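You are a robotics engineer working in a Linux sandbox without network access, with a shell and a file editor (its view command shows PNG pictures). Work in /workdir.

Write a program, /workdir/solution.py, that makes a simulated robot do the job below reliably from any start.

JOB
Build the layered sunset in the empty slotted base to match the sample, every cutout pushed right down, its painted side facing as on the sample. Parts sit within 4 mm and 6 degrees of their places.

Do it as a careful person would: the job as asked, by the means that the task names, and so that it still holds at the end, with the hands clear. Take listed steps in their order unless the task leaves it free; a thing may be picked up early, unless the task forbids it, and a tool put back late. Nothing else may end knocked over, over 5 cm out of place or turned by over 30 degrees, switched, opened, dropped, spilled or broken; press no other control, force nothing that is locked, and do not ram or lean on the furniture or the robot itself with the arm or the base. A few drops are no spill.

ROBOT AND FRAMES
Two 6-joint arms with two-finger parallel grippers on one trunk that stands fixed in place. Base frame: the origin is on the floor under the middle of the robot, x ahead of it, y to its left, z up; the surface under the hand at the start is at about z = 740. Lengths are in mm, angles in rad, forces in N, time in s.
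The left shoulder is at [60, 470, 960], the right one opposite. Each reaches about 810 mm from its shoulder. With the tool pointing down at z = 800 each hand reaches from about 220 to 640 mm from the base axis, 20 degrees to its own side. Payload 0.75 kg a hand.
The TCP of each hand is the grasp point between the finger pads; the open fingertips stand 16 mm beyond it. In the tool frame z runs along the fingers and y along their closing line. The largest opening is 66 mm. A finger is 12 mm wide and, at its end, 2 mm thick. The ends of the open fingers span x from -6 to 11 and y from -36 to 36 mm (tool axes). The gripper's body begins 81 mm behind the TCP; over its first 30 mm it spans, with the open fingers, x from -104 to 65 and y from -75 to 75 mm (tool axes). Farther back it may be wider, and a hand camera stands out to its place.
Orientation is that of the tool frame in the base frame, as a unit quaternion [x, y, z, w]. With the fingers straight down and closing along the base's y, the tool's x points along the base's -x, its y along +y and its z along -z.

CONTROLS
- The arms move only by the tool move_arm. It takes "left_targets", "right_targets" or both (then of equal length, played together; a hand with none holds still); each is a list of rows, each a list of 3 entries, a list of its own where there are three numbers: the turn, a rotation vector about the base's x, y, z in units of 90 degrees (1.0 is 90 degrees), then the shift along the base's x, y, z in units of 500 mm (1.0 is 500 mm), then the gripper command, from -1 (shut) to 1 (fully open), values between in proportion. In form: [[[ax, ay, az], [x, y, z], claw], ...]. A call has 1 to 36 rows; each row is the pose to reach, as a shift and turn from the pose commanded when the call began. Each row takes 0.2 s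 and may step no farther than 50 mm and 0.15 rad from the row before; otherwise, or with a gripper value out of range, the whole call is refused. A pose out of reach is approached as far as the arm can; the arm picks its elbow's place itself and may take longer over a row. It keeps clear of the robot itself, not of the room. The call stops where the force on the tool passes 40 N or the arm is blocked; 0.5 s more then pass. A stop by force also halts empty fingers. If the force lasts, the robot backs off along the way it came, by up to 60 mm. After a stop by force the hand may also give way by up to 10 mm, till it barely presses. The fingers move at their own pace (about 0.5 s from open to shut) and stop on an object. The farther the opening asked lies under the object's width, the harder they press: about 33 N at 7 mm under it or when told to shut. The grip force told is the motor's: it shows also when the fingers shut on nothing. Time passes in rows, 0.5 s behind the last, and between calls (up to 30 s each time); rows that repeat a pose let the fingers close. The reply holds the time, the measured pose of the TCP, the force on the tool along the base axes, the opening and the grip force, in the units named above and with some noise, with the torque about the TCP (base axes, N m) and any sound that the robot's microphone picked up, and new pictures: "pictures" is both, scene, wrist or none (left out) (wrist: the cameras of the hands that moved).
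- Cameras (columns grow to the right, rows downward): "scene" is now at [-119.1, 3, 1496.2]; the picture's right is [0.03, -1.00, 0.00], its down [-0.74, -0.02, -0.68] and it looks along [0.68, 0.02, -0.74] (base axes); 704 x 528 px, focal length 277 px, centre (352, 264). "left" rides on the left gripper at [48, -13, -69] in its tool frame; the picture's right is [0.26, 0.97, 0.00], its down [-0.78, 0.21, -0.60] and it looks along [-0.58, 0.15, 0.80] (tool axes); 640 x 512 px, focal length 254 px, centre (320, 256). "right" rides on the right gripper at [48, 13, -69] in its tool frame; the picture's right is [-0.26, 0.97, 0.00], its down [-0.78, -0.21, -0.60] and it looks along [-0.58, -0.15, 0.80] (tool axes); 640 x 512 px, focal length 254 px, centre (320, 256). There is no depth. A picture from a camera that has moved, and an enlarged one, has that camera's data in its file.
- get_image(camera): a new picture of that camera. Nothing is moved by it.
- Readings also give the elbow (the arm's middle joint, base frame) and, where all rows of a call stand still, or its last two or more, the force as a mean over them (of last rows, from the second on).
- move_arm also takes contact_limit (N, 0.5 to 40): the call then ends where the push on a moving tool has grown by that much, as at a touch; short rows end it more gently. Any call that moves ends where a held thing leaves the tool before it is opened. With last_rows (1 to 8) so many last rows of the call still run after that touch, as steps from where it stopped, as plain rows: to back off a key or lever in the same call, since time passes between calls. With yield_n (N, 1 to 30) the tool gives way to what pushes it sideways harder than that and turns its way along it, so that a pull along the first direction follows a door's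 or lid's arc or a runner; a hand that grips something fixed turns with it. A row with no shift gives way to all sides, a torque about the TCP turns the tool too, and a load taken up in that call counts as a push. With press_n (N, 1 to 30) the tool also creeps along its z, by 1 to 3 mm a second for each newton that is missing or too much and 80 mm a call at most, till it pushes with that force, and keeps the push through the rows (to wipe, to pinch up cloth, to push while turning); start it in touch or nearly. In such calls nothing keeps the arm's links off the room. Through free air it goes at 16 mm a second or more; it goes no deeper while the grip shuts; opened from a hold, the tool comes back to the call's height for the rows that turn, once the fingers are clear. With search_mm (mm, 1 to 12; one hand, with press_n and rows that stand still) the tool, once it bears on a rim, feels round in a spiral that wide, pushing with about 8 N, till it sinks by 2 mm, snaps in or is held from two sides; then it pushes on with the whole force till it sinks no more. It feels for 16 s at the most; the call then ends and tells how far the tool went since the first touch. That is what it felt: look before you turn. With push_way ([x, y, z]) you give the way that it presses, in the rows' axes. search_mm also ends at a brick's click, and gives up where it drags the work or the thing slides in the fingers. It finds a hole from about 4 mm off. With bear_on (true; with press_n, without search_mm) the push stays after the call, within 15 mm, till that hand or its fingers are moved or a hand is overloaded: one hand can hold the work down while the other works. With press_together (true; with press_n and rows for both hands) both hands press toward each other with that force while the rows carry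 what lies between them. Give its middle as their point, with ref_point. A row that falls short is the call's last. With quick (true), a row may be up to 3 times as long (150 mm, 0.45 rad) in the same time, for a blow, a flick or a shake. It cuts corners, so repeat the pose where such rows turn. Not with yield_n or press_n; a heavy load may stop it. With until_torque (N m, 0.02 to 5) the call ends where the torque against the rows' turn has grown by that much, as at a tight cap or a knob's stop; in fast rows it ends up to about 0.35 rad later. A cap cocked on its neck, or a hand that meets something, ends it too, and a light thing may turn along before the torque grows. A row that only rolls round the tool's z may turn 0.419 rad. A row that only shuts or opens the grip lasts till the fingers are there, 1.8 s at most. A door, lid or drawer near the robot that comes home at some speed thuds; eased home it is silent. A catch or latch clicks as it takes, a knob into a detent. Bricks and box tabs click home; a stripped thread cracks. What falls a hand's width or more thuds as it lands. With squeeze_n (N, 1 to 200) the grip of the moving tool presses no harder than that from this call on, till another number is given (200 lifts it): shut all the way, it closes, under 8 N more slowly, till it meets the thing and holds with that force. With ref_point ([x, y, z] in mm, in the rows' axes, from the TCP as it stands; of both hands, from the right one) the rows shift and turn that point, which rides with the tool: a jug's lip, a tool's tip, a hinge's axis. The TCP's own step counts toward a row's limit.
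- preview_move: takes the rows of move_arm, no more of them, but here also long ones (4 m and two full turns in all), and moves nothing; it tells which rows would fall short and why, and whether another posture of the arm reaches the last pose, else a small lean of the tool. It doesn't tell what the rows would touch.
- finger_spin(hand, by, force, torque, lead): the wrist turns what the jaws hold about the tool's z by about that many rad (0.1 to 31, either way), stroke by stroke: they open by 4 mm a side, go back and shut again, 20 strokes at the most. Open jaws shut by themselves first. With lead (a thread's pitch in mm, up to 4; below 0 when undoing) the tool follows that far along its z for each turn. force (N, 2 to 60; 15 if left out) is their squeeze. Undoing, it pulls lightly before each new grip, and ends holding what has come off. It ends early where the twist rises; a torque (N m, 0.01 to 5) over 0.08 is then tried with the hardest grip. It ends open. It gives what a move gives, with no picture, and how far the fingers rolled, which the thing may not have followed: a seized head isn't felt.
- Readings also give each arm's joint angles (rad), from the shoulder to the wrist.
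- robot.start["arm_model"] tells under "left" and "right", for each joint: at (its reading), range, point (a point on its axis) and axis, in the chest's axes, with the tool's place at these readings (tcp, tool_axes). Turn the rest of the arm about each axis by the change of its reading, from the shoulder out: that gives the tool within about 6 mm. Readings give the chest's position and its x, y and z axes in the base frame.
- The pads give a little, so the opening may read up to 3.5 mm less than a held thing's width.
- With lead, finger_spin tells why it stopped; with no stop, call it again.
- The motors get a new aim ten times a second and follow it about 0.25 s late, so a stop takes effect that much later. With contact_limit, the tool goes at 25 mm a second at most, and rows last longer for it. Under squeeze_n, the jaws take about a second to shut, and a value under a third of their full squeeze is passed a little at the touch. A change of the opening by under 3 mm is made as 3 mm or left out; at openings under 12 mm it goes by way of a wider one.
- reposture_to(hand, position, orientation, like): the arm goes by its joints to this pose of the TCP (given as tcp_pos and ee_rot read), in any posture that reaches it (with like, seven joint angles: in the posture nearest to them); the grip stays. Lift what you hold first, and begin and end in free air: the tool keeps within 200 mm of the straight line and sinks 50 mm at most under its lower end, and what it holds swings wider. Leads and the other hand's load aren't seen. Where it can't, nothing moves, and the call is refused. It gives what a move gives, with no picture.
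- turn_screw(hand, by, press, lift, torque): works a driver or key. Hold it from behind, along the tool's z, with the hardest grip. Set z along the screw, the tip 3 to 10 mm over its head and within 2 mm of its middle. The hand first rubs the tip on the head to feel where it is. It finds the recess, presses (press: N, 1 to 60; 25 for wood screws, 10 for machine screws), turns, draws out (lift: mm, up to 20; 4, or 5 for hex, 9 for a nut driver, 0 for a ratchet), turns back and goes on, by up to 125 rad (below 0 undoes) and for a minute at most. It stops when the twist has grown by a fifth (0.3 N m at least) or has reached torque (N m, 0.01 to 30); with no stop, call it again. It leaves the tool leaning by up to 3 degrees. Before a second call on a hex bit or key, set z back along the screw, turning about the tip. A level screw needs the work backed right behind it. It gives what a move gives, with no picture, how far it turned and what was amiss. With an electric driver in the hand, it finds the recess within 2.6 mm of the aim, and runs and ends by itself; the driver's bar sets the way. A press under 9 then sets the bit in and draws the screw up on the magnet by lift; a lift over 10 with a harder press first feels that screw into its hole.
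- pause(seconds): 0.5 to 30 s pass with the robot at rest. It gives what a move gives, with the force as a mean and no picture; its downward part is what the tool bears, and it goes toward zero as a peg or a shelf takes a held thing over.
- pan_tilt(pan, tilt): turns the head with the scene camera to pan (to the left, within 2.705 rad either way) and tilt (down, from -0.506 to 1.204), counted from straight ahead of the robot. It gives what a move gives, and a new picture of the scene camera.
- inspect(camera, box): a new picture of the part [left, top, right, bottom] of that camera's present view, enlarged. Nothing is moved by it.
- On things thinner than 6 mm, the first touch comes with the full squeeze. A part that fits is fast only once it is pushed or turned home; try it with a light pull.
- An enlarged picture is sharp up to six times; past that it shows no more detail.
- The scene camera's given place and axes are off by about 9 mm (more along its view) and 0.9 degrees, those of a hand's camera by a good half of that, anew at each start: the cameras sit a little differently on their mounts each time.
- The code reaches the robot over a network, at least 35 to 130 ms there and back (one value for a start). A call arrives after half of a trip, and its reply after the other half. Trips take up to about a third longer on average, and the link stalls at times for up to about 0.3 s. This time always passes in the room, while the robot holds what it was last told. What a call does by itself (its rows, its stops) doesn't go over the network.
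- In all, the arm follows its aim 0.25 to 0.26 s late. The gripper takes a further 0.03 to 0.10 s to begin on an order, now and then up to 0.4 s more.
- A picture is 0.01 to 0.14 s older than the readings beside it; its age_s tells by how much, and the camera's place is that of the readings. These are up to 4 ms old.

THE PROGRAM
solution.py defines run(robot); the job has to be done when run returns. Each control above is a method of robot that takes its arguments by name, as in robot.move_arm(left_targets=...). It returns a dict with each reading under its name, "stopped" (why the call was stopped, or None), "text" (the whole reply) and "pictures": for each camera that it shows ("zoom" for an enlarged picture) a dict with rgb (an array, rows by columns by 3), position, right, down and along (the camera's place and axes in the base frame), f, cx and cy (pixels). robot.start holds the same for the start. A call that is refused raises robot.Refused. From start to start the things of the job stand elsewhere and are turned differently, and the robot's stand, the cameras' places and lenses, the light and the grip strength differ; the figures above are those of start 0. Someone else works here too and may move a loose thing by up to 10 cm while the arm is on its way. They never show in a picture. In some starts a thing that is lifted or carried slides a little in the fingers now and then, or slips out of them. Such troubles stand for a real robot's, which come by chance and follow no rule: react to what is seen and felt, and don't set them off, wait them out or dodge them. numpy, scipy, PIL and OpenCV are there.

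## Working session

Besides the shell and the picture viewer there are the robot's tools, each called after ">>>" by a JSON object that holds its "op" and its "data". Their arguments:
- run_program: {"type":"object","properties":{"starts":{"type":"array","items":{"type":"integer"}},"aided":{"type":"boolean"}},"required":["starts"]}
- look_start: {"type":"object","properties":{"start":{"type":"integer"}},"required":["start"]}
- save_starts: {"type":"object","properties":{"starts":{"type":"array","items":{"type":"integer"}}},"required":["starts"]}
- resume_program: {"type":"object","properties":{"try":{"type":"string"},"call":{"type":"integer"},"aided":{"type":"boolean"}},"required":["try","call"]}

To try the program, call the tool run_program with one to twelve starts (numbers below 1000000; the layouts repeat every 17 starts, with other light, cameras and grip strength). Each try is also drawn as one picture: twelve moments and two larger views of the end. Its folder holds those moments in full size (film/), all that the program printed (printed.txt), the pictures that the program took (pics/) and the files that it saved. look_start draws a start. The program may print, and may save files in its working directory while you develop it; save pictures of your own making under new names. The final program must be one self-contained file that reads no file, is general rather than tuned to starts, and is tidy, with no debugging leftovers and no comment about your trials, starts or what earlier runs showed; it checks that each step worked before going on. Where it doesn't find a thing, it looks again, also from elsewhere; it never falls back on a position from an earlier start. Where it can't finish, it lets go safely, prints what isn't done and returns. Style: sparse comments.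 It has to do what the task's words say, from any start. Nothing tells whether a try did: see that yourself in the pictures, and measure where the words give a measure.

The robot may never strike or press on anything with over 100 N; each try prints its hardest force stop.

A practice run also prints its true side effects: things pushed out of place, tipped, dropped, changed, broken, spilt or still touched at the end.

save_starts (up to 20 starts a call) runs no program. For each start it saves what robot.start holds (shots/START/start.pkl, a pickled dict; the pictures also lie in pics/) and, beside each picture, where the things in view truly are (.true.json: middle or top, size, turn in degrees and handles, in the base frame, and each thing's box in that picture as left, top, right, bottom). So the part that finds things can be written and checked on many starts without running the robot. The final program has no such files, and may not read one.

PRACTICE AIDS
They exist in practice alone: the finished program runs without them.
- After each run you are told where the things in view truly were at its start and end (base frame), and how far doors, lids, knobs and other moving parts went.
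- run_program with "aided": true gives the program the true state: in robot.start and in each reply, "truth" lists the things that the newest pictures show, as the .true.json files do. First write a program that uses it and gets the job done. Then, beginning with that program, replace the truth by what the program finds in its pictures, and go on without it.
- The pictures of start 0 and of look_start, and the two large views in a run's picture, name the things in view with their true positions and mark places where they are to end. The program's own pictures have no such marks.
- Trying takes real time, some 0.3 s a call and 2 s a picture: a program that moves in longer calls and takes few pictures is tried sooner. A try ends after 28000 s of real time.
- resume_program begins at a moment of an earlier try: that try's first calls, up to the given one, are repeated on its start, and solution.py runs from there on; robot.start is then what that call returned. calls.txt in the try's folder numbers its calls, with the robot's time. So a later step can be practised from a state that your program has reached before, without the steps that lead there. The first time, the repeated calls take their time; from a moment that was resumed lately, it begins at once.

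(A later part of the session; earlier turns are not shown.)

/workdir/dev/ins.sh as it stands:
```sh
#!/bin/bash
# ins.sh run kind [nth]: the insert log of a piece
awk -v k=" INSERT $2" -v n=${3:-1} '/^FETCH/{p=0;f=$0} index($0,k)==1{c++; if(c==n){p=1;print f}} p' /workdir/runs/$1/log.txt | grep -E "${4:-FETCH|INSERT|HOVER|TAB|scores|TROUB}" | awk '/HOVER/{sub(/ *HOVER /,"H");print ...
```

>>> {"op": "run_program", "data": {"starts": [100,101,102,103,104,105,106,107,108,109,110,111], "aided": true}}

```text
start 100: the program ran to its end; ended at 2074 s after 1075 calls; force stops 0; side effects: bay sky is still touched; picture: runs/031_start100/film.png
truly, at the start (base frame, mm): slotted base middle [442.0, 127.0, 752.0], turned -57.0 degrees; sky panel middle [486.0, 445.0, 828.0], turned -92.0 degrees; lighthouse cutout middle [435.0, 542.0, 793.0], turned -92.0 degrees; cloud cutout middle [431.0, 457.0, 804.0], turned -92.0 degrees; tall pine cutout middle [427.0, 362.0, 791.0], turned -92.0 degrees; hill cutout middle [378.0, 504.0, 773.0], turned -92.0 degrees; short pine cutout middle [373.0, 369.0, 779.0], turned -92.0 degrees; mountain cutout middle [346.0, -211.0, 788.0], turned -80.0 degrees; sun cutout middle [276.0, -132.0, 804.0], turned -80.0 degrees; sailboat cutout middle [292.0, -220.0, 788.0], turned -80.0 degrees; cloud cutout middle [307.0, -309.0, 804.0], turned -80.0 degrees; wave cutout middle [238.0, -230.0, 763.0], turned -80.0 degrees; drying block middle [431.0, 447.0, 750.0], turned -92.0 degrees; drying block middle [292.0, -220.0, 750.0], turned -80.0 degrees; glued sunset sample middle [699.0, 54.0, 862.0], turned -84.0 degrees
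truly, at the end (base frame, mm): slotted base middle [288.0, 59.0, 752.0], turned -85.0 degrees; sky panel middle [210.0, 478.0, 1030.0], turned -1.0 degrees; lighthouse cutout middle [267.0, -35.0, 797.0], turned -85.0 degrees; cloud cutout middle [310.0, 129.0, 808.0], turned -85.0 degrees; tall pine cutout middle [427.0, 361.0, 791.0], turned -92.0 degrees; hill cutout middle [254.0, 123.0, 777.0], turned -85.0 degrees; short pine cutout middle [228.0, 100.0, 783.0], turned -85.0 degrees; mountain cutout middle [288.0, 58.0, 792.0], turned -85.0 degrees; sun cutout middle [316.0, 60.0, 808.0], turned -85.0 degrees; sailboat cutout middle [262.0, 30.0, 792.0], turned -86.0 degrees; cloud cutout middle [321.0, -7.0, 808.0], turned -86.0 degrees; wave cutout middle [236.0, 2.0, 767.0], turned -85.0 degrees; drying block middle [431.0, 446.0, 750.0], turned -92.0 degrees; drying block middle [291.0, -221.0, 750.0], turned -80.0 degrees
Looking again: the sky does not go into its slot
Looking again: the sky does not go into its slot
Looking again: the sky does not go into its slot
Looking again: the sky does not go into its slot
Looking again: the sky does not go into its slot
Looking again: the sky does not go into its slot
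Looking again: the sky does not go into its slot
Looking again: the sky does not go into its slot
Looking again: the sky does not go into its slot
Looking again: the sky does not go into its slot
Looking again: the sky does not go into its slot
Looking again: the sky does not go into its slot
Looking again: the sky does not go into its slot
Looking again: the sky does not go into its slot
calls 1075 cpu 294 placed 9 []

start 101: the program ran to its end; ended at 461 s after 181 calls; force stops 0; side effects: none; picture: runs/031_start101/film.png
truly, at the start (base frame, mm): slotted base middle [352.0, -26.0, 752.0], turned -154.0 degrees; sky panel middle [460.0, 294.0, 828.0], turned -90.0 degrees; lighthouse cutout middle [404.0, 388.0, 793.0], turned -90.0 degrees; cloud cutout middle [405.0, 303.0, 804.0], turned -90.0 degrees; tall pine cutout middle [406.0, 208.0, 791.0], turned -90.0 degrees; hill cutout middle [350.0, 348.0, 773.0], turned -90.0 degrees; short pine cutout middle [351.0, 213.0, 779.0], turned -90.0 degrees; mountain cutout middle [383.0, -305.0, 788.0], turned -66.0 degrees; sun cutout middle [297.0, -245.0, 804.0], turned -66.0 degrees; sailboat cutout middle [333.0, -327.0, 788.0], turned -66.0 degrees; cloud cutout middle [369.0, -410.0, 804.0], turned -66.0 degrees; wave cutout middle [283.0, -349.0, 763.0], turned -66.0 degrees; drying block middle [405.0, 293.0, 750.0], turned -90.0 degrees; drying block middle [333.0, -327.0, 750.0], turned -66.0 degrees; glued sunset sample middle [702.0, -44.0, 862.0], turned -73.0 degrees
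truly, at the end (base frame, mm): slotted base middle [339.0, -4.0, 752.0], turned -126.0 degrees; sky panel middle [550.0, 308.0, 754.0], turned -89.0 degrees; lighthouse cutout middle [262.0, -61.0, 797.0], turned -126.0 degrees; cloud cutout middle [401.0, 35.0, 808.0], turned -126.0 degrees; tall pine cutout middle [405.0, 208.0, 791.0], turned -89.0 degrees; hill cutout middle [355.0, 66.0, 777.0], turned -126.0 degrees; short pine cutout middle [321.0, 67.0, 783.0], turned -126.0 degrees; mountain cutout middle [339.0, -4.0, 792.0], turned -126.0 degrees; sun cutout middle [361.0, -21.0, 809.0], turned -126.0 degrees; sailboat cutout middle [301.0, -9.0, 792.0], turned -126.0 degrees; cloud cutout middle [321.0, -76.0, 808.0], turned -126.0 degrees; wave cutout middle [263.0, -13.0, 767.0], turned -126.0 degrees; drying block middle [332.0, -328.0, 750.0], turned -66.0 degrees; drying block middle [405.0, 293.0, 750.0], turned -89.0 degrees
Looking again: a move was stopped: stopped in row 6 (left hand): the held thing left the tool; the commanded pose is now the measured one
calls 181 cpu 55 placed 9 []

start 102: the program ran to its end; ended at 530 s after 227 calls; force stops 0; side effects: none; picture: runs/031_start102/film.png
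truly, at the start (base frame, mm): slotted base middle [442.0, -63.0, 752.0], turned -15.0 degrees; sky panel middle [484.0, 275.0, 828.0], turned -96.0 degrees; lighthouse cutout middle [439.0, 375.0, 793.0], turned -96.0 degrees; cloud cutout middle [430.0, 291.0, 804.0], turned -96.0 degrees; tall pine cutout middle [420.0, 196.0, 791.0], turned -96.0 degrees; hill cutout middle [380.0, 341.0, 773.0], turned -96.0 degrees; short pine cutout middle [366.0, 207.0, 779.0], turned -96.0 degrees; mountain cutout middle [550.0, -345.0, 788.0], turned -87.0 degrees; sun cutout middle [490.0, -258.0, 804.0], turned -87.0 degrees; sailboat cutout middle [495.0, -348.0, 788.0], turned -87.0 degrees; cloud cutout middle [499.0, -437.0, 804.0], turned -87.0 degrees; wave cutout middle [440.0, -350.0, 763.0], turned -87.0 degrees; drying block middle [429.0, 281.0, 750.0], turned -96.0 degrees; drying block middle [495.0, -348.0, 750.0], turned -87.0 degrees
truly, at the end (base frame, mm): slotted base middle [342.0, -36.0, 752.0], turned -47.0 degrees; sky panel middle [383.0, 2.0, 832.0], turned -47.0 degrees; lighthouse cutout middle [384.0, -122.0, 797.0], turned -47.0 degrees; cloud cutout middle [316.0, 33.0, 808.0], turned -47.0 degrees; tall pine cutout middle [234.0, -2.0, 795.0], turned -46.0 degrees; hill cutout middle [277.0, -6.0, 777.0], turned -47.0 degrees; short pine cutout middle [270.0, -40.0, 783.0], turned -47.0 degrees; mountain cutout middle [342.0, -36.0, 792.0], turned -47.0 degrees; sun cutout middle [363.0, -17.0, 808.0], turned -47.0 degrees; sailboat cutout middle [339.0, -75.0, 792.0], turned -47.0 degrees; cloud cutout middle [409.0, -67.0, 808.0], turned -47.0 degrees; wave cutout middle [336.0, -113.0, 767.0], turned -47.0 degrees; drying block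 middle [492.0, -348.0, 750.0], turned -87.0 degrees; drying block middle [426.0, 281.0, 750.0], turned -96.0 degrees
calls 227 cpu 62 placed 11 []

start 103: the program ran to its end; ended at 558 s after 256 calls; force stops 0; side effects: none; picture: runs/031_start103/film.png
truly, at the start (base frame, mm): slotted base middle [420.0, 88.0, 752.0], turned -95.0 degrees; sky panel middle [520.0, 398.0, 828.0], turned -94.0 degrees; lighthouse cutout middle [471.0, 496.0, 793.0], turned -94.0 degrees; cloud cutout middle [465.0, 411.0, 804.0], turned -94.0 degrees; tall pine cutout middle [459.0, 317.0, 791.0], turned -94.0 degrees; hill cutout middle [414.0, 460.0, 773.0], turned -94.0 degrees; short pine cutout middle [405.0, 325.0, 779.0], turned -94.0 degrees; mountain cutout middle [526.0, -243.0, 788.0], turned -108.0 degrees; sun cutout middle [501.0, -141.0, 804.0], turned -108.0 degrees; sailboat cutout middle [473.0, -227.0, 788.0], turned -108.0 degrees; cloud cutout middle [446.0, -312.0, 804.0], turned -108.0 degrees; wave cutout middle [421.0, -210.0, 763.0], turned -108.0 degrees; drying block middle [465.0, 401.0, 750.0], turned -94.0 degrees; drying block middle [473.0, -227.0, 750.0], turned -108.0 degrees; glued sunset sample middle [710.0, 12.0, 862.0], turned -80.0 degrees
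truly, at the end (base frame, mm): slotted base middle [420.0, 88.0, 752.0], turned -95.0 degrees; sky panel middle [476.0, 83.0, 832.0], turned -95.0 degrees; lighthouse cutout middle [383.0, 0.0, 797.0], turned -96.0 degrees; cloud cutout middle [455.0, 154.0, 808.0], turned -95.0 degrees; tall pine cutout middle [374.0, 192.0, 795.0], turned -95.0 degrees; hill cutout middle [399.0, 157.0, 777.0], turned -95.0 degrees; short pine cutout middle [369.0, 140.0, 783.0], turned -95.0 degrees; mountain cutout middle [420.0, 89.0, 792.0], turned -95.0 degrees; sun cutout middle [448.0, 86.0, 808.0], turned -96.0 degrees; sailboat cutout middle [390.0, 65.0, 792.0], turned -95.0 degrees; cloud cutout middle [441.0, 18.0, 808.0], turned -96.0 degrees; wave cutout middle [360.0, 42.0, 767.0], turned -96.0 degrees; drying block middle [464.0, 402.0, 750.0], turned -94.0 degrees
calls 256 cpu 68 placed 11 []

start 104: the program ran to its end; ended at 566 s after 224 calls; force stops 0; side effects: none; picture: runs/031_start104/film.png
truly, at the start (base frame, mm): slotted base middle [476.0, 75.0, 752.0], turned -32.0 degrees; sky panel middle [507.0, 371.0, 828.0], turned -114.0 degrees; lighthouse cutout middle [495.0, 480.0, 793.0], turned -114.0 degrees; cloud cutout middle [461.0, 402.0, 804.0], turned -114.0 degrees; tall pine cutout middle [422.0, 315.0, 791.0], turned -114.0 degrees; hill cutout middle [428.0, 466.0, 773.0], turned -114.0 degrees; short pine cutout middle [374.0, 342.0, 779.0], turned -114.0 degrees; mountain cutout middle [588.0, -276.0, 788.0], turned -75.0 degrees; sun cutout middle [512.0, -203.0, 804.0], turned -75.0 degrees; sailboat cutout middle [534.0, -290.0, 788.0], turned -75.0 degrees; cloud cutout middle [557.0, -377.0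, 804.0], turned -75.0 degrees; wave cutout middle [481.0, -304.0, 763.0], turned -75.0 degrees; drying block middle [457.0, 393.0, 750.0], turned -114.0 degrees; glued sunset sample middle [744.0, 107.0, 862.0], turned -86.0 degrees
truly, at the end (base frame, mm): slotted base middle [367.0, 1.0, 752.0], turned -52.0 degrees; sky panel middle [411.0, 35.0, 832.0], turned -52.0 degrees; lighthouse cutout middle [402.0, -89.0, 797.0], turned -52.0 degrees; cloud cutout middle [348.0, 71.0, 808.0], turned -52.0 degrees; tall pine cutout middle [263.0, 44.0, 795.0], turned -52.0 degrees; hill cutout middle [305.0, 36.0, 777.0], turned -52.0 degrees; short pine cutout middle [295.0, 3.0, 783.0], turned -52.0 degrees; mountain cutout middle [368.0, 0.0, 792.0], turned -52.0 degrees; sun cutout middle [390.0, 18.0, 808.0], turned -52.0 degrees; sailboat cutout middle [362.0, -37.0, 792.0], turned -52.0 degrees; cloud cutout middle [432.0, -36.0, 808.0], turned -52.0 degrees; wave cutout middle [355.0, -75.0, 767.0], turned -52.0 degrees; drying block middle [455.0, 393.0, 750.0], turned -114.0 degrees
Looking again: the base has slipped from the fingers
calls 224 cpu 64 placed 11 []

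start 105: the program ran to its end; ended at 575 s after 236 calls; force stops 0; side effects: none; picture: runs/031_start105/film.png
truly, at the start (base frame, mm): slotted base middle [376.0, -63.0, 752.0], turned -167.0 degrees; sky panel middle [432.0, 195.0, 828.0], turned -113.0 degrees; lighthouse cutout middle [418.0, 304.0, 793.0], turned -113.0 degrees; cloud cutout middle [385.0, 226.0, 804.0], turned -113.0 degrees; tall pine cutout middle [348.0, 138.0, 791.0], turned -113.0 degrees; hill cutout middle [352.0, 289.0, 773.0], turned -113.0 degrees; short pine cutout middle [300.0, 164.0, 779.0], turned -113.0 degrees; mountain cutout middle [456.0, -336.0, 788.0], turned -94.0 degrees; sun cutout middle [407.0, -242.0, 804.0], turned -94.0 degrees; sailboat cutout middle [401.0, -332.0, 788.0], turned -94.0 degrees; cloud cutout middle [395.0, -422.0, 804.0], turned -94.0 degrees; wave cutout middle [346.0, -328.0, 763.0], turned -94.0 degrees; drying block middle [401.0, -332.0, 750.0], turned -94.0 degrees; drying block middle [381.0, 217.0, 750.0], turned -113.0 degrees; glued sunset sample middle [706.0, -57.0, 862.0], turned -84.0 degrees
truly, at the end (base frame, mm): slotted base middle [337.0, -26.0, 752.0], turned -178.0 degrees; sky panel middle [339.0, -82.0, 832.0], turned -178.0 degrees; lighthouse cutout middle [243.0, -1.0, 798.0], turned -178.0 degrees; cloud cutout middle [270.0, -57.0, 808.0], turned -178.0 degrees; tall pine cutout middle [433.0, 34.0, 795.0], turned -178.0 degrees; hill cutout middle [401.0, 5.0, 777.0], turned -178.0 degrees; short pine cutout middle [380.0, 32.0, 783.0], turned -178.0 degrees; mountain cutout middle [336.0, -26.0, 792.0], turned -178.0 degrees; sun cutout middle [337.0, -54.0, 808.0],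 turned -178.0 degrees; sailboat cutout middle [309.0, 1.0, 792.0], turned -178.0 degrees; cloud cutout middle [405.0, -52.0, 808.0], turned -178.0 degrees; wave cutout middle [283.0, 28.0, 767.0], turned -178.0 degrees; drying block middle [398.0, -333.0, 750.0], turned -94.0 degrees
calls 236 cpu 63 placed 11 []

start 106: the program ran to its end; ended at 503 s after 197 calls; force stops 0; side effects: none; picture: runs/031_start106/film.png
truly, at the start (base frame, mm): slotted base middle [336.0, 46.0, 752.0], turned -179.0 degrees; sky panel middle [479.0, 273.0, 828.0], turned -107.0 degrees; lighthouse cutout middle [455.0, 381.0, 793.0], turned -107.0 degrees; cloud cutout middle [430.0, 299.0, 804.0], turned -107.0 degrees; tall pine cutout middle [401.0, 209.0, 791.0], turned -107.0 degrees; hill cutout middle [391.0, 359.0, 773.0], turned -107.0 degrees; short pine cutout middle [350.0, 230.0, 779.0], turned -107.0 degrees; mountain cutout middle [422.0, -211.0, 788.0], turned -73.0 degrees; sun cutout middle [343.0, -141.0, 804.0], turned -73.0 degrees; sailboat cutout middle [369.0, -227.0, 788.0], turned -73.0 degrees; cloud cutout middle [396.0, -313.0, 804.0], turned -73.0 degrees; wave cutout middle [317.0, -243.0, 763.0], turned -73.0 degrees; drying block middle [427.0, 290.0, 750.0], turned -107.0 degrees; drying block middle [369.0, -227.0, 750.0], turned -73.0 degrees; glued sunset sample middle [639.0, -31.0, 862.0], turned -92.0 degrees
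truly, at the end (base frame, mm): slotted base middle [336.0, 46.0, 752.0], turned -179.0 degrees; sky panel middle [337.0, -10.0, 832.0], turned -179.0 degrees; lighthouse cutout middle [243.0, 72.0, 798.0], turned -179.0 degrees; cloud cutout middle [404.0, 19.0, 808.0], turned -179.0 degrees; tall pine cutout middle [433.0, 104.0, 795.0], turned -179.0 degrees; hill cutout middle [401.0, 75.0, 777.0], turned -179.0 degrees; short pine cutout middle [381.0, 103.0, 783.0], turned -179.0 degrees; mountain cutout middle [336.0, 46.0, 792.0], turned -179.0 degrees; sun cutout middle [337.0, 18.0, 808.0], turned -179.0 degrees; sailboat cutout middle [309.0, 73.0, 792.0], turned -179.0 degrees; cloud cutout middle [268.0, 16.0, 808.0], turned -179.0 degrees; wave cutout middle [283.0, 101.0, 767.0], turned -179.0 degrees; drying block middle [427.0, 291.0, 750.0], turned -108.0 degrees; drying block middle [367.0, -228.0, 750.0], turned -73.0 degrees
calls 197 cpu 56 placed 11 []

start 107: the program ran to its end; ended at 529 s after 209 calls; force stops 0; side effects: none; picture: runs/031_start107/film.png
truly, at the start (base frame, mm): slotted base middle [516.0, 56.0, 752.0], turned -174.0 degrees; sky panel middle [490.0, 334.0, 828.0], turned -108.0 degrees; lighthouse cutout middle [467.0, 442.0, 793.0], turned -108.0 degrees; cloud cutout middle [440.0, 361.0, 804.0], turned -108.0 degrees; tall pine cutout middle [411.0, 270.0, 791.0], turned -108.0 degrees; hill cutout middle [402.0, 421.0, 773.0], turned -108.0 degrees; short pine cutout middle [360.0, 292.0, 779.0], turned -108.0 degrees; mountain cutout middle [437.0, -255.0, 788.0], turned -56.0 degrees; sun cutout middle [341.0, -211.0, 804.0], turned -56.0 degrees; sailboat cutout middle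 [391.0, -286.0, 788.0], turned -56.0 degrees; cloud cutout middle [442.0, -360.0, 804.0], turned -56.0 degrees; wave cutout middle [346.0, -316.0, 763.0], turned -56.0 degrees; drying block middle [437.0, 351.0, 750.0], turned -108.0 degrees; drying block middle [391.0, -286.0, 750.0], turned -56.0 degrees
truly, at the end (base frame, mm): slotted base middle [334.0, 13.0, 752.0], turned -172.0 degrees; sky panel middle [341.0, -42.0, 832.0], turned -172.0 degrees; lighthouse cutout middle [239.0, 28.0, 797.0], turned -172.0 degrees; cloud cutout middle [270.0, -24.0, 808.0], turned -172.0 degrees; tall pine cutout middle [423.0, 82.0, 795.0], turned -172.0 degrees; hill cutout middle [395.0, 50.0, 777.0], turned -172.0 degrees; short pine cutout middle [372.0, 75.0, 783.0], turned -172.0 degrees; mountain cutout middle [334.0, 13.0, 792.0], turned -172.0 degrees; sun cutout middle [338.0, -15.0, 808.0], turned -172.0 degrees; sailboat cutout middle [304.0, 37.0, 792.0], turned -172.0 degrees; cloud cutout middle [405.0, -5.0, 808.0], turned -173.0 degrees; wave cutout middle [274.0, 61.0, 767.0], turned -172.0 degrees; drying block middle [436.0, 351.0, 750.0], turned -108.0 degrees; drying block middle [390.0, -286.0, 750.0], turned -56.0 degrees
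calls 209 cpu 61 placed 11 []

start 108: the program ran to its end; ended at 527 s after 197 calls; force stops 0; side effects: none; picture: runs/031_start108/film.png
truly, at the start (base frame, mm): slotted base middle [455.0, 82.0, 752.0], turned -5.0 degrees; sky panel middle [587.0, 320.0, 828.0], turned -95.0 degrees; lighthouse cutout middle [540.0, 419.0, 793.0], turned -95.0 degrees; cloud cutout middle [533.0, 335.0, 804.0], turned -95.0 degrees; tall pine cutout middle [524.0, 240.0, 791.0], turned -95.0 degrees; hill cutout middle [482.0, 384.0, 773.0], turned -95.0 degrees; short pine cutout middle [470.0, 250.0, 779.0], turned -95.0 degrees; mountain cutout middle [459.0, -192.0, 788.0], turned -94.0 degrees; sun cutout middle [410.0, -98.0, 804.0], turned -94.0 degrees; sailboat cutout middle [404.0, -188.0, 788.0], turned -94.0 degrees; cloud cutout middle [398.0, -278.0, 804.0], turned -94.0 degrees; wave cutout middle [349.0, -185.0, 763.0], turned -94.0 degrees; drying block middle [532.0, 325.0, 750.0], turned -95.0 degrees; drying block middle [404.0, -188.0, 750.0], turned -94.0 degrees
truly, at the end (base frame, mm): slotted base middle [400.0, 29.0, 752.0], turned -4.0 degrees; sky panel middle [403.0, 84.0, 832.0], turned -4.0 degrees; lighthouse cutout middle [490.0, -5.0, 797.0], turned -4.0 degrees; cloud cutout middle [470.0, 52.0, 808.0], turned -4.0 degrees; tall pine cutout middle [298.0, -21.0, 795.0], turned -4.0 degrees; hill cutout middle [332.0, 5.0, 777.0], turned -4.0 degrees; short pine cutout middle [350.0, -24.0, 783.0], turned -4.0 degrees; mountain cutout middle [400.0, 28.0, 792.0], turned -4.0 degrees; sun cutout middle [402.0, 56.0, 808.0], turned -3.0 degrees; sailboat cutout middle [424.0, -1.0, 792.0], turned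 -4.0 degrees; cloud cutout middle [334.0, 61.0, 808.0], turned -4.0 degrees; wave cutout middle [448.0, -31.0, 767.0], turned -4.0 degrees
calls 197 cpu 64 placed 11 []

start 109: the program ran to its end; ended at 534 s after 217 calls; force stops 0; side effects: none; picture: runs/031_start109/film.png
truly, at the start (base frame, mm): slotted base middle [398.0, 38.0, 752.0], turned -126.0 degrees; sky panel middle [380.0, 405.0, 828.0], turned -78.0 degrees; lighthouse cutout middle [306.0, 486.0, 793.0], turned -78.0 degrees; cloud cutout middle [324.0, 403.0, 804.0], turned -78.0 degrees; tall pine cutout middle [345.0, 310.0, 791.0], turned -78.0 degrees; hill cutout middle [261.0, 436.0, 773.0], turned -78.0 degrees; short pine cutout middle [290.0, 304.0, 779.0], turned -78.0 degrees; mountain cutout middle [399.0, -259.0, 788.0], turned -64.0 degrees; sun cutout middle [310.0, -202.0, 804.0], turned -64.0 degrees; sailboat cutout middle [350.0, -283.0, 788.0], turned -64.0 degrees; cloud cutout middle [389.0, -364.0, 804.0], turned -64.0 degrees; wave cutout middle [300.0, -307.0, 763.0], turned -64.0 degrees; drying block middle [327.0, 394.0, 750.0], turned -78.0 degrees; drying block middle [350.0, -283.0, 750.0], turned -64.0 degrees; glued sunset sample middle [687.0, 39.0, 862.0], turned -83.0 degrees
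truly, at the end (base frame, mm): slotted base middle [312.0, 40.0, 752.0], turned -114.0 degrees; sky panel middle [363.0, 18.0, 832.0], turned -114.0 degrees; lighthouse cutout middle [249.0, -33.0, 797.0], turned -114.0 degrees; cloud cutout middle [365.0, 92.0, 808.0], turned -113.0 degrees; tall pine cutout middle [301.0, 153.0, 795.0], turned -114.0 degrees; hill cutout middle [313.0, 112.0, 777.0], turned -114.0 degrees; short pine cutout middle [280.0, 106.0, 783.0], turned -114.0 degrees; mountain cutout middle [312.0, 40.0, 792.0], turned -114.0 degrees; sun cutout middle [338.0, 29.0, 808.0], turned -114.0 degrees; sailboat cutout middle [276.0, 28.0, 792.0], turned -114.0 degrees; cloud cutout middle [310.0, -33.0, 808.0], turned -115.0 degrees; wave cutout middle [240.0, 15.0, 767.0], turned -114.0 degrees; drying block middle [325.0, 393.0, 750.0], turned -78.0 degrees; drying block middle [350.0, -284.0, 750.0], turned -64.0 degrees
calls 217 cpu 61 placed 11 []

start 110: the program ran to its end; ended at 623 s after 249 calls; force stops 0; side effects: none; picture: runs/031_start110/film.png
truly, at the start (base frame, mm): slotted base middle [529.0, -12.0, 752.0], turned 92.0 degrees; sky panel middle [561.0, 302.0, 828.0], turned -87.0 degrees; lighthouse cutout middle [502.0, 394.0, 793.0], turned -87.0 degrees; cloud cutout middle [506.0, 309.0, 804.0], turned -87.0 degrees; tall pine cutout middle [510.0, 214.0, 791.0], turned -87.0 degrees; hill cutout middle [449.0, 352.0, 773.0], turned -87.0 degrees; short pine cutout middle [455.0, 217.0, 779.0], turned -87.0 degrees; mountain cutout middle [467.0, -337.0, 788.0], turned -73.0 degrees; sun cutout middle [387.0, -267.0, 804.0], turned -73.0 degrees; sailboat cutout middle [414.0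, -353.0, 788.0], turned -73.0 degrees; cloud cutout middle [441.0, -439.0, 804.0], turned -73.0 degrees; wave cutout middle [362.0, -370.0, 763.0], turned -73.0 degrees; drying block middle [506.0, 299.0, 750.0], turned -87.0 degrees; drying block middle [414.0, -353.0, 750.0], turned -73.0 degrees; glued sunset sample middle [713.0, 64.0, 862.0], turned -92.0 degrees
truly, at the end (base frame, mm): slotted base middle [337.0, 27.0, 752.0], turned 89.0 degrees; sky panel middle [281.0, 28.0, 832.0], turned 89.0 degrees; lighthouse cutout middle [367.0, 118.0, 797.0], turned 89.0 degrees; cloud cutout middle [311.0, 96.0, 808.0], turned 89.0 degrees; tall pine cutout middle [391.0, -73.0, 795.0], turned 89.0 degrees; hill cutout middle [364.0, -40.0, 777.0], turned 89.0 degrees; short pine cutout middle [392.0, -20.0, 783.0], turned 89.0 degrees; mountain cutout middle [337.0, 26.0, 792.0], turned 89.0 degrees; sun cutout middle [309.0, 27.0, 808.0], turned 89.0 degrees; sailboat cutout middle [366.0, 52.0, 792.0], turned 89.0 degrees; cloud cutout middle [308.0, -41.0, 808.0], turned 89.0 degrees; wave cutout middle [394.0, 77.0, 767.0], turned 89.0 degrees; drying block middle [414.0, -353.0, 750.0], turned -73.0 degrees
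Looking again: a move was stopped: stopped in row 4 (right hand): the held thing left the tool; the commanded pose is now the measured one
calls 249 cpu 64 placed 11 []

start 111: the program ran to its end; ended at 529 s after 203 calls; force stops 0; side effects: none; picture: runs/031_start111/film.png
truly, at the start (base frame, mm): slotted base middle [448.0, -5.0, 752.0], turned 36.0 degrees; sky panel middle [366.0, 308.0, 828.0], turned -97.0 degrees; lighthouse cutout middle [323.0, 409.0, 793.0], turned -97.0 degrees; cloud cutout middle [313.0, 325.0, 804.0], turned -97.0 degrees; tall pine cutout middle [301.0, 230.0, 791.0], turned -97.0 degrees; hill cutout middle [264.0, 376.0, 773.0], turned -97.0 degrees; short pine cutout middle [247.0, 242.0, 779.0], turned -97.0 degrees; mountain cutout middle [457.0, -286.0, 788.0], turned -74.0 degrees; sun cutout middle [379.0, -215.0, 804.0], turned -74.0 degrees; sailboat cutout middle [404.0, -301.0, 788.0], turned -74.0 degrees; cloud cutout middle [429.0, -388.0, 804.0], turned -74.0 degrees; wave cutout middle [351.0, -317.0, 763.0], turned -74.0 degrees; drying block middle [312.0, 315.0, 750.0], turned -97.0 degrees; drying block middle [404.0, -301.0, 750.0], turned -74.0 degrees
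truly, at the end (base frame, mm): slotted base middle [325.0, 21.0, 752.0], turned 66.0 degrees; sky panel middle [274.0, 44.0, 832.0], turned 67.0 degrees; lighthouse cutout middle [388.0, 94.0, 797.0], turned 66.0 degrees; cloud cutout middle [327.0, 95.0, 808.0], turned 66.0 degrees; tall pine cutout middle [338.0, -91.0, 795.0], turned 66.0 degrees; hill cutout middle [325.0, -51.0, 777.0], turned 66.0 degrees; short pine cutout middle [358.0, -43.0, 783.0], turned 67.0 degrees; mountain cutout middle [325.0, 20.0, 792.0], turned 66.0 degrees; sun cutout middle [299.0, 32.0, 808.0], turned 66.0 degrees; sailboat cutout middle [361.0, 33.0, 792.0], turned 66.0 degrees; cloud cutout middle [272.0, -31.0, 808.0], turned 66.0 degrees; wave cutout middle [397.0, 46.0, 767.0], turned 66.0 degrees; drying block middle [311.0, 315.0, 750.0], turned -97.0 degrees; drying block middle [403.0, -302.0, 750.0], turned -74.0 degrees
calls 203 cpu 58 placed 11 []
```

```bash
cd /workdir; dev/ins.sh 031_start100 sky 1 | head -14; echo; grep -B8 -A14 "TROUBLE" runs/031_start110/log.txt | tr -s ' ' | cut -c1-150 | grep -v scene; echo; grep -B7 "TROUBLE" runs/031_start101/log.txt | tr -s ' ' | cut -c1-150; grep -E "SLID|draw lag|TROUB|HOOK|HANDLE|GRIP" runs/031_start104/log.txt | tr -s ' ' | cut -c1-170
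```

```text
FETCH sky left hold [ 0. 0. 125.] z [0.17, 0.0, -0.98] D 451 cpu 54 
 INSERT sky D 488 
 #192 TAB [[0.6, 5.0, 18.2], [0.6, 7.8, 19.1]] [ 2.1 -0.3 1. ] w 5.3 F [0.7, -2.0, 0.9] s 0.63 0.40 [ 6.7 -3.2 -8.8 -1.1 -2.3 -0.7]
H[[2.2, 2.9, 11.8], [2.2, 2.8, 13.7]] H[[1.3, 4.5, 11.6], [1.3, 5.4, 13.5]] H[[2.1, 4.8, 11.2], [2.0, 5.6, 13.6]] H[[2.3, 5.5, 10.9], [2.3, 6.5, 13.2]] H[[2.2, 3.9, 10.6], [2.2, 4.3, 12.8]] H[[3.0, 4.
 #199 TAB [[-6.8, 4.3, 15.6], [-7.0, 7.1, 6.9]] [0.6 3.1 1. ] w 5.5 F [1.0, 3.2, 21.8] s 0.35 0.50 [-11.9 3.9 7.5 1.9 4.7 1.1]
 #200 TAB [[9.8, -0.4, -0.9], [9.6, -0.8, 8.2]] [ 0.1 -3.2 -0.2] w 5.3 F [3.4, -4.8, 4.4] s 0.63 0.74 [ 9.3 -0. -7.2 0. -3.7 -0. ]
H[[-1.6, 1.0, 3.4], [-1.6, 1.9, 3.2]] H[[-0.5, 1.3, 2.9], [-0.5, 1.5, 2.9]] H[[-0.9, 0.0, 3.0], [-0.9, -0.0, 2.8]] 
 #204 TAB [[1.2, 2.0, 1.4], [1.2, 4.4, 3.3]] [-0.2 -0.7 0.9] w 5.5 F [0.0, 4.4, 19.6] s 0.48 0.48 [-14.2 1. 8. 0.4 5.8 0.1]
 #205 TAB [[-5.0, 0.9, 8.8], [-5.0, -0.3, 5.9]] [ 0.2 1. -0.4] w 5.3 F [0.3, 0.6, -3.2] s 0.67 0.61 [-7.3 -2.6 5.9 -0.7 2.9 -0.2]
H[[-1.1, -0.6, 2.2], [-1.1, -0.8, 0.9]] H[[0.2, 0.1, 1.7], [0.2, -0.8, 1.3]] 
 #208 TAB [[2.0, 0.4, 0.1], [2.0, 2.1, 1.9]] [-0.5 -0.6 0.6] w 5.5 F [0.0, 2.7, 16.4] s 0.50 0.32 [-2.4 0. -0.1 -0.4 0.8 -0.3]
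 #209 TAB [[-5.1, 2.4, 10.1], [-5.2, 1.4, 7.4]] [ 0.6 1. -0.4] w 5.3 F [1.5, 0.2, -4.2] s 0.66 0.59 [-7.2 -2.6 6.1 -0.7 2.7 -0.1]
H[[1.2, -0.9, 1.4], [1.2, -0.5, 0.9]] H[[0.1, -2.2, 1.7], [0.1, -2.2, 0.8]] H[[1.1, -1.0, 1.8], [1.1, -0.6, 1.3]] H[[0.3, -1.0, 2.1], [0.3, -1.1, 1.5]] H[[1.1, -0.7, 2.2], [1.1, -0.8, 2.0]] H[[1.2, -0
 #216 TAB [[4.4, 1.5, -0.2], [4.3, 2.9, 2.1]] [-0.1 -0.8 0.5] w 5.3 F [-0.6, 1.8, 10.6] s 0.66 0.67 [-1.1 0. 0.4 0. 0.5 0.1]

 #32 sight base 0.98 n244 [-1.7 -2.2 -0.3 0. 0. -1.7]
 #32 draw lag [ 6.5 -8.5 -4.3] [ 1.5 2. 0.8 1.4 -0.4 1.7] [-81.1 66.6 -6. ] 14.7 [4.9, -0.2, -2.0] [0.0, -0.24, -0.44]
 #33 r n6 miss [ 3.2 -3.8 1.6] [-18 -5 6 22 5 15] [ 1 -1 1 0 -1 -1] 
 #33 sight base 0.99 n246 [-0.3 -0.7 -0.1 -0. -0. -0.6]
 #33 draw lag [ 7.6 -7.1 -3.2] [ 0.3 0.6 0.6 1.1 -0.3 0.6] [-81.4 66.5 -4.3] 14.7 [6.4, 1.3, -0.3] [-0.08, -0.11, -0.48]
 #34 r n6 miss [ 4.9 -3.8 1.6] [-21 -6 8 24 -1 16] [ 1 -1 1 1 -1 1] 
 #34 sight base 0.99 n241 [ 0.9 1. 0.1 -0. 0. 0.6]
 #34 draw lag [ 8.3 -6.5 -2.4] [-0.8 -0.9 0.8 1. -0.4 -0.6] [-81.6 66.5 -2.8] 14.4 [6.8, 0.1, -0.6] [-0.03, -0.11, -0.33]
TROUBLE #35 a move was stopped: stopped in row 4 (right hand): the held thing left the tool; the commanded pose is now the measured one
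 #35 r n6 miss [ 2.7 -0.3 1.5] [-17 4 -9 29 16 -8] [0 0 0 0 0 0] stopped in row 4 (right hand): the held thing left the tool; the commanded pose is no
 #36 r n2 miss [0.2 0.2 1.8] [ 0 -4 0 -2 2 2] [0 0 0 0 0 0] 
 #37 r n4 miss [2.6 4.2 7.3] [ 0 -9 -13 -1 7 3] [ 0 -1 -1 -1 1 1] 
SLID [353.2 24.7 89.2]
 #38 r n26 miss [3. 4.6 8.1] [ 28 2 -29 -4 8 11] [0 0 0 0 0 0] 
SURVEY [('base', array([340.9, 27.1, 89. ])), ('block 1', array([509.7, 301.1, -87.3])), ('block 2', array([ 418.4, -352. , -72.5])), ('sample', array
FETCH cloud left hold [ 0. 0. 81.] z [0.05, 0.0, -1.0] D 482 cpu 19
 #40 l n15 miss [-3.1 1.1 -3.6] [ 3 -4 18 -5 -7 6] [-1 1 -1 -1 -1 1] 
 #40 sight block 1 0.92 n636 [-0.3 -0.2 -0.6 0. -0.1 -0. ]
 #41 l n5 miss [3.5 0.4 2.2] [ 1 4 -16 4 7 5] [ 0 1 1 0 -1 1] 

 #174 sight block 1 0.85 n401 [-0.5 -0.1 -0. 0.1 0.1 0.1]
 #175 l n3 miss [ 0.4 -0.2 -0.9] [ 0 4 -3 1 1 0] [ 0 1 1 -1 -1 1] 
 #175 sight block 1 0.88 n456 [0. 0.3 0.2 0. 0. 0. ]
 #176 l n7 miss [ 0.1 -0.1 0.2] [ 0 1 -1 -1 2 2] [ 0 1 1 -1 -1 1] 
 #176 sight block 1 0.89 n543 [-0.4 -0. 0.3 0. -0.1 0. ]
 #178 l n6 miss [-1.7 0.1 -2.3] [0 2 4 1 0 4] [ 0 -1 -1 1 1 -1] 
 INSERT sky D 576
TROUBLE #179 a move was stopped: stopped in row 6 (left hand): the held thing left the tool; the commanded pose is now the measured one
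SLIDE [479.3 73.5 -32. ] -> [339.3 -24.5 -62. ]
 HANDLE left [-79.7 67.5 0. ] [0.09, 0.0, -1.0] 7
 HOOK [-2.2 1.3 -8.6] [-4.1, 3.2, 4.4]
 GRIP 13.7
 #30 draw lag [14.6 5.3 6.2] [-4.7 -6.1 1.4 -1.3 0.2 -3.7] [-82.2 66.1 -9.1] 14.1 [7.7, -0.7, -0.2] [0.12, 0.01, 0.35]
 #31 draw lag [15.3 3.8 7.7] [-5.4 -6.1 1.6 -1.3 0.2 -4.8] [-82.2 65.9 -8.9] 15.6 [3.6, 1.3, 0.0] [0.1, -0.04, 0.56]
 #32 draw lag [12.2 3.1 5.8] [-2.7 -3.5 1.9 -1.7 0.5 -2.8] [-81.8 65.7 -8.2] 16.3 [-0.4, 6.7, 5.0] [0.15, -0.07, 0.51]
 #33 draw lag [14.6 2.7 6.1] [-3.3 -4.1 2.6 -1.4 0.2 -3.3] [-81.4 65.7 -7.3] 17.5 [0.4, 5.9, 2.8] [0.09, -0.11, 0.38]
 #34 draw lag [14.1 1.3 6.7] [-4. -5. 2.5 -1.3 0.3 -4. ] [-80.9 65.6 -6.1] 18.6 [1.3, 4.7, 0.8] [0.09, -0.07, 0.44]
TROUBLE #34 the base has slipped from the fingers
SLID [376.8 -6.8 -50.3]
TROUBLE #37 a move was stopped: stopped in row 4 (left hand): the held thing left the tool; the commanded pose is now the measured one
```

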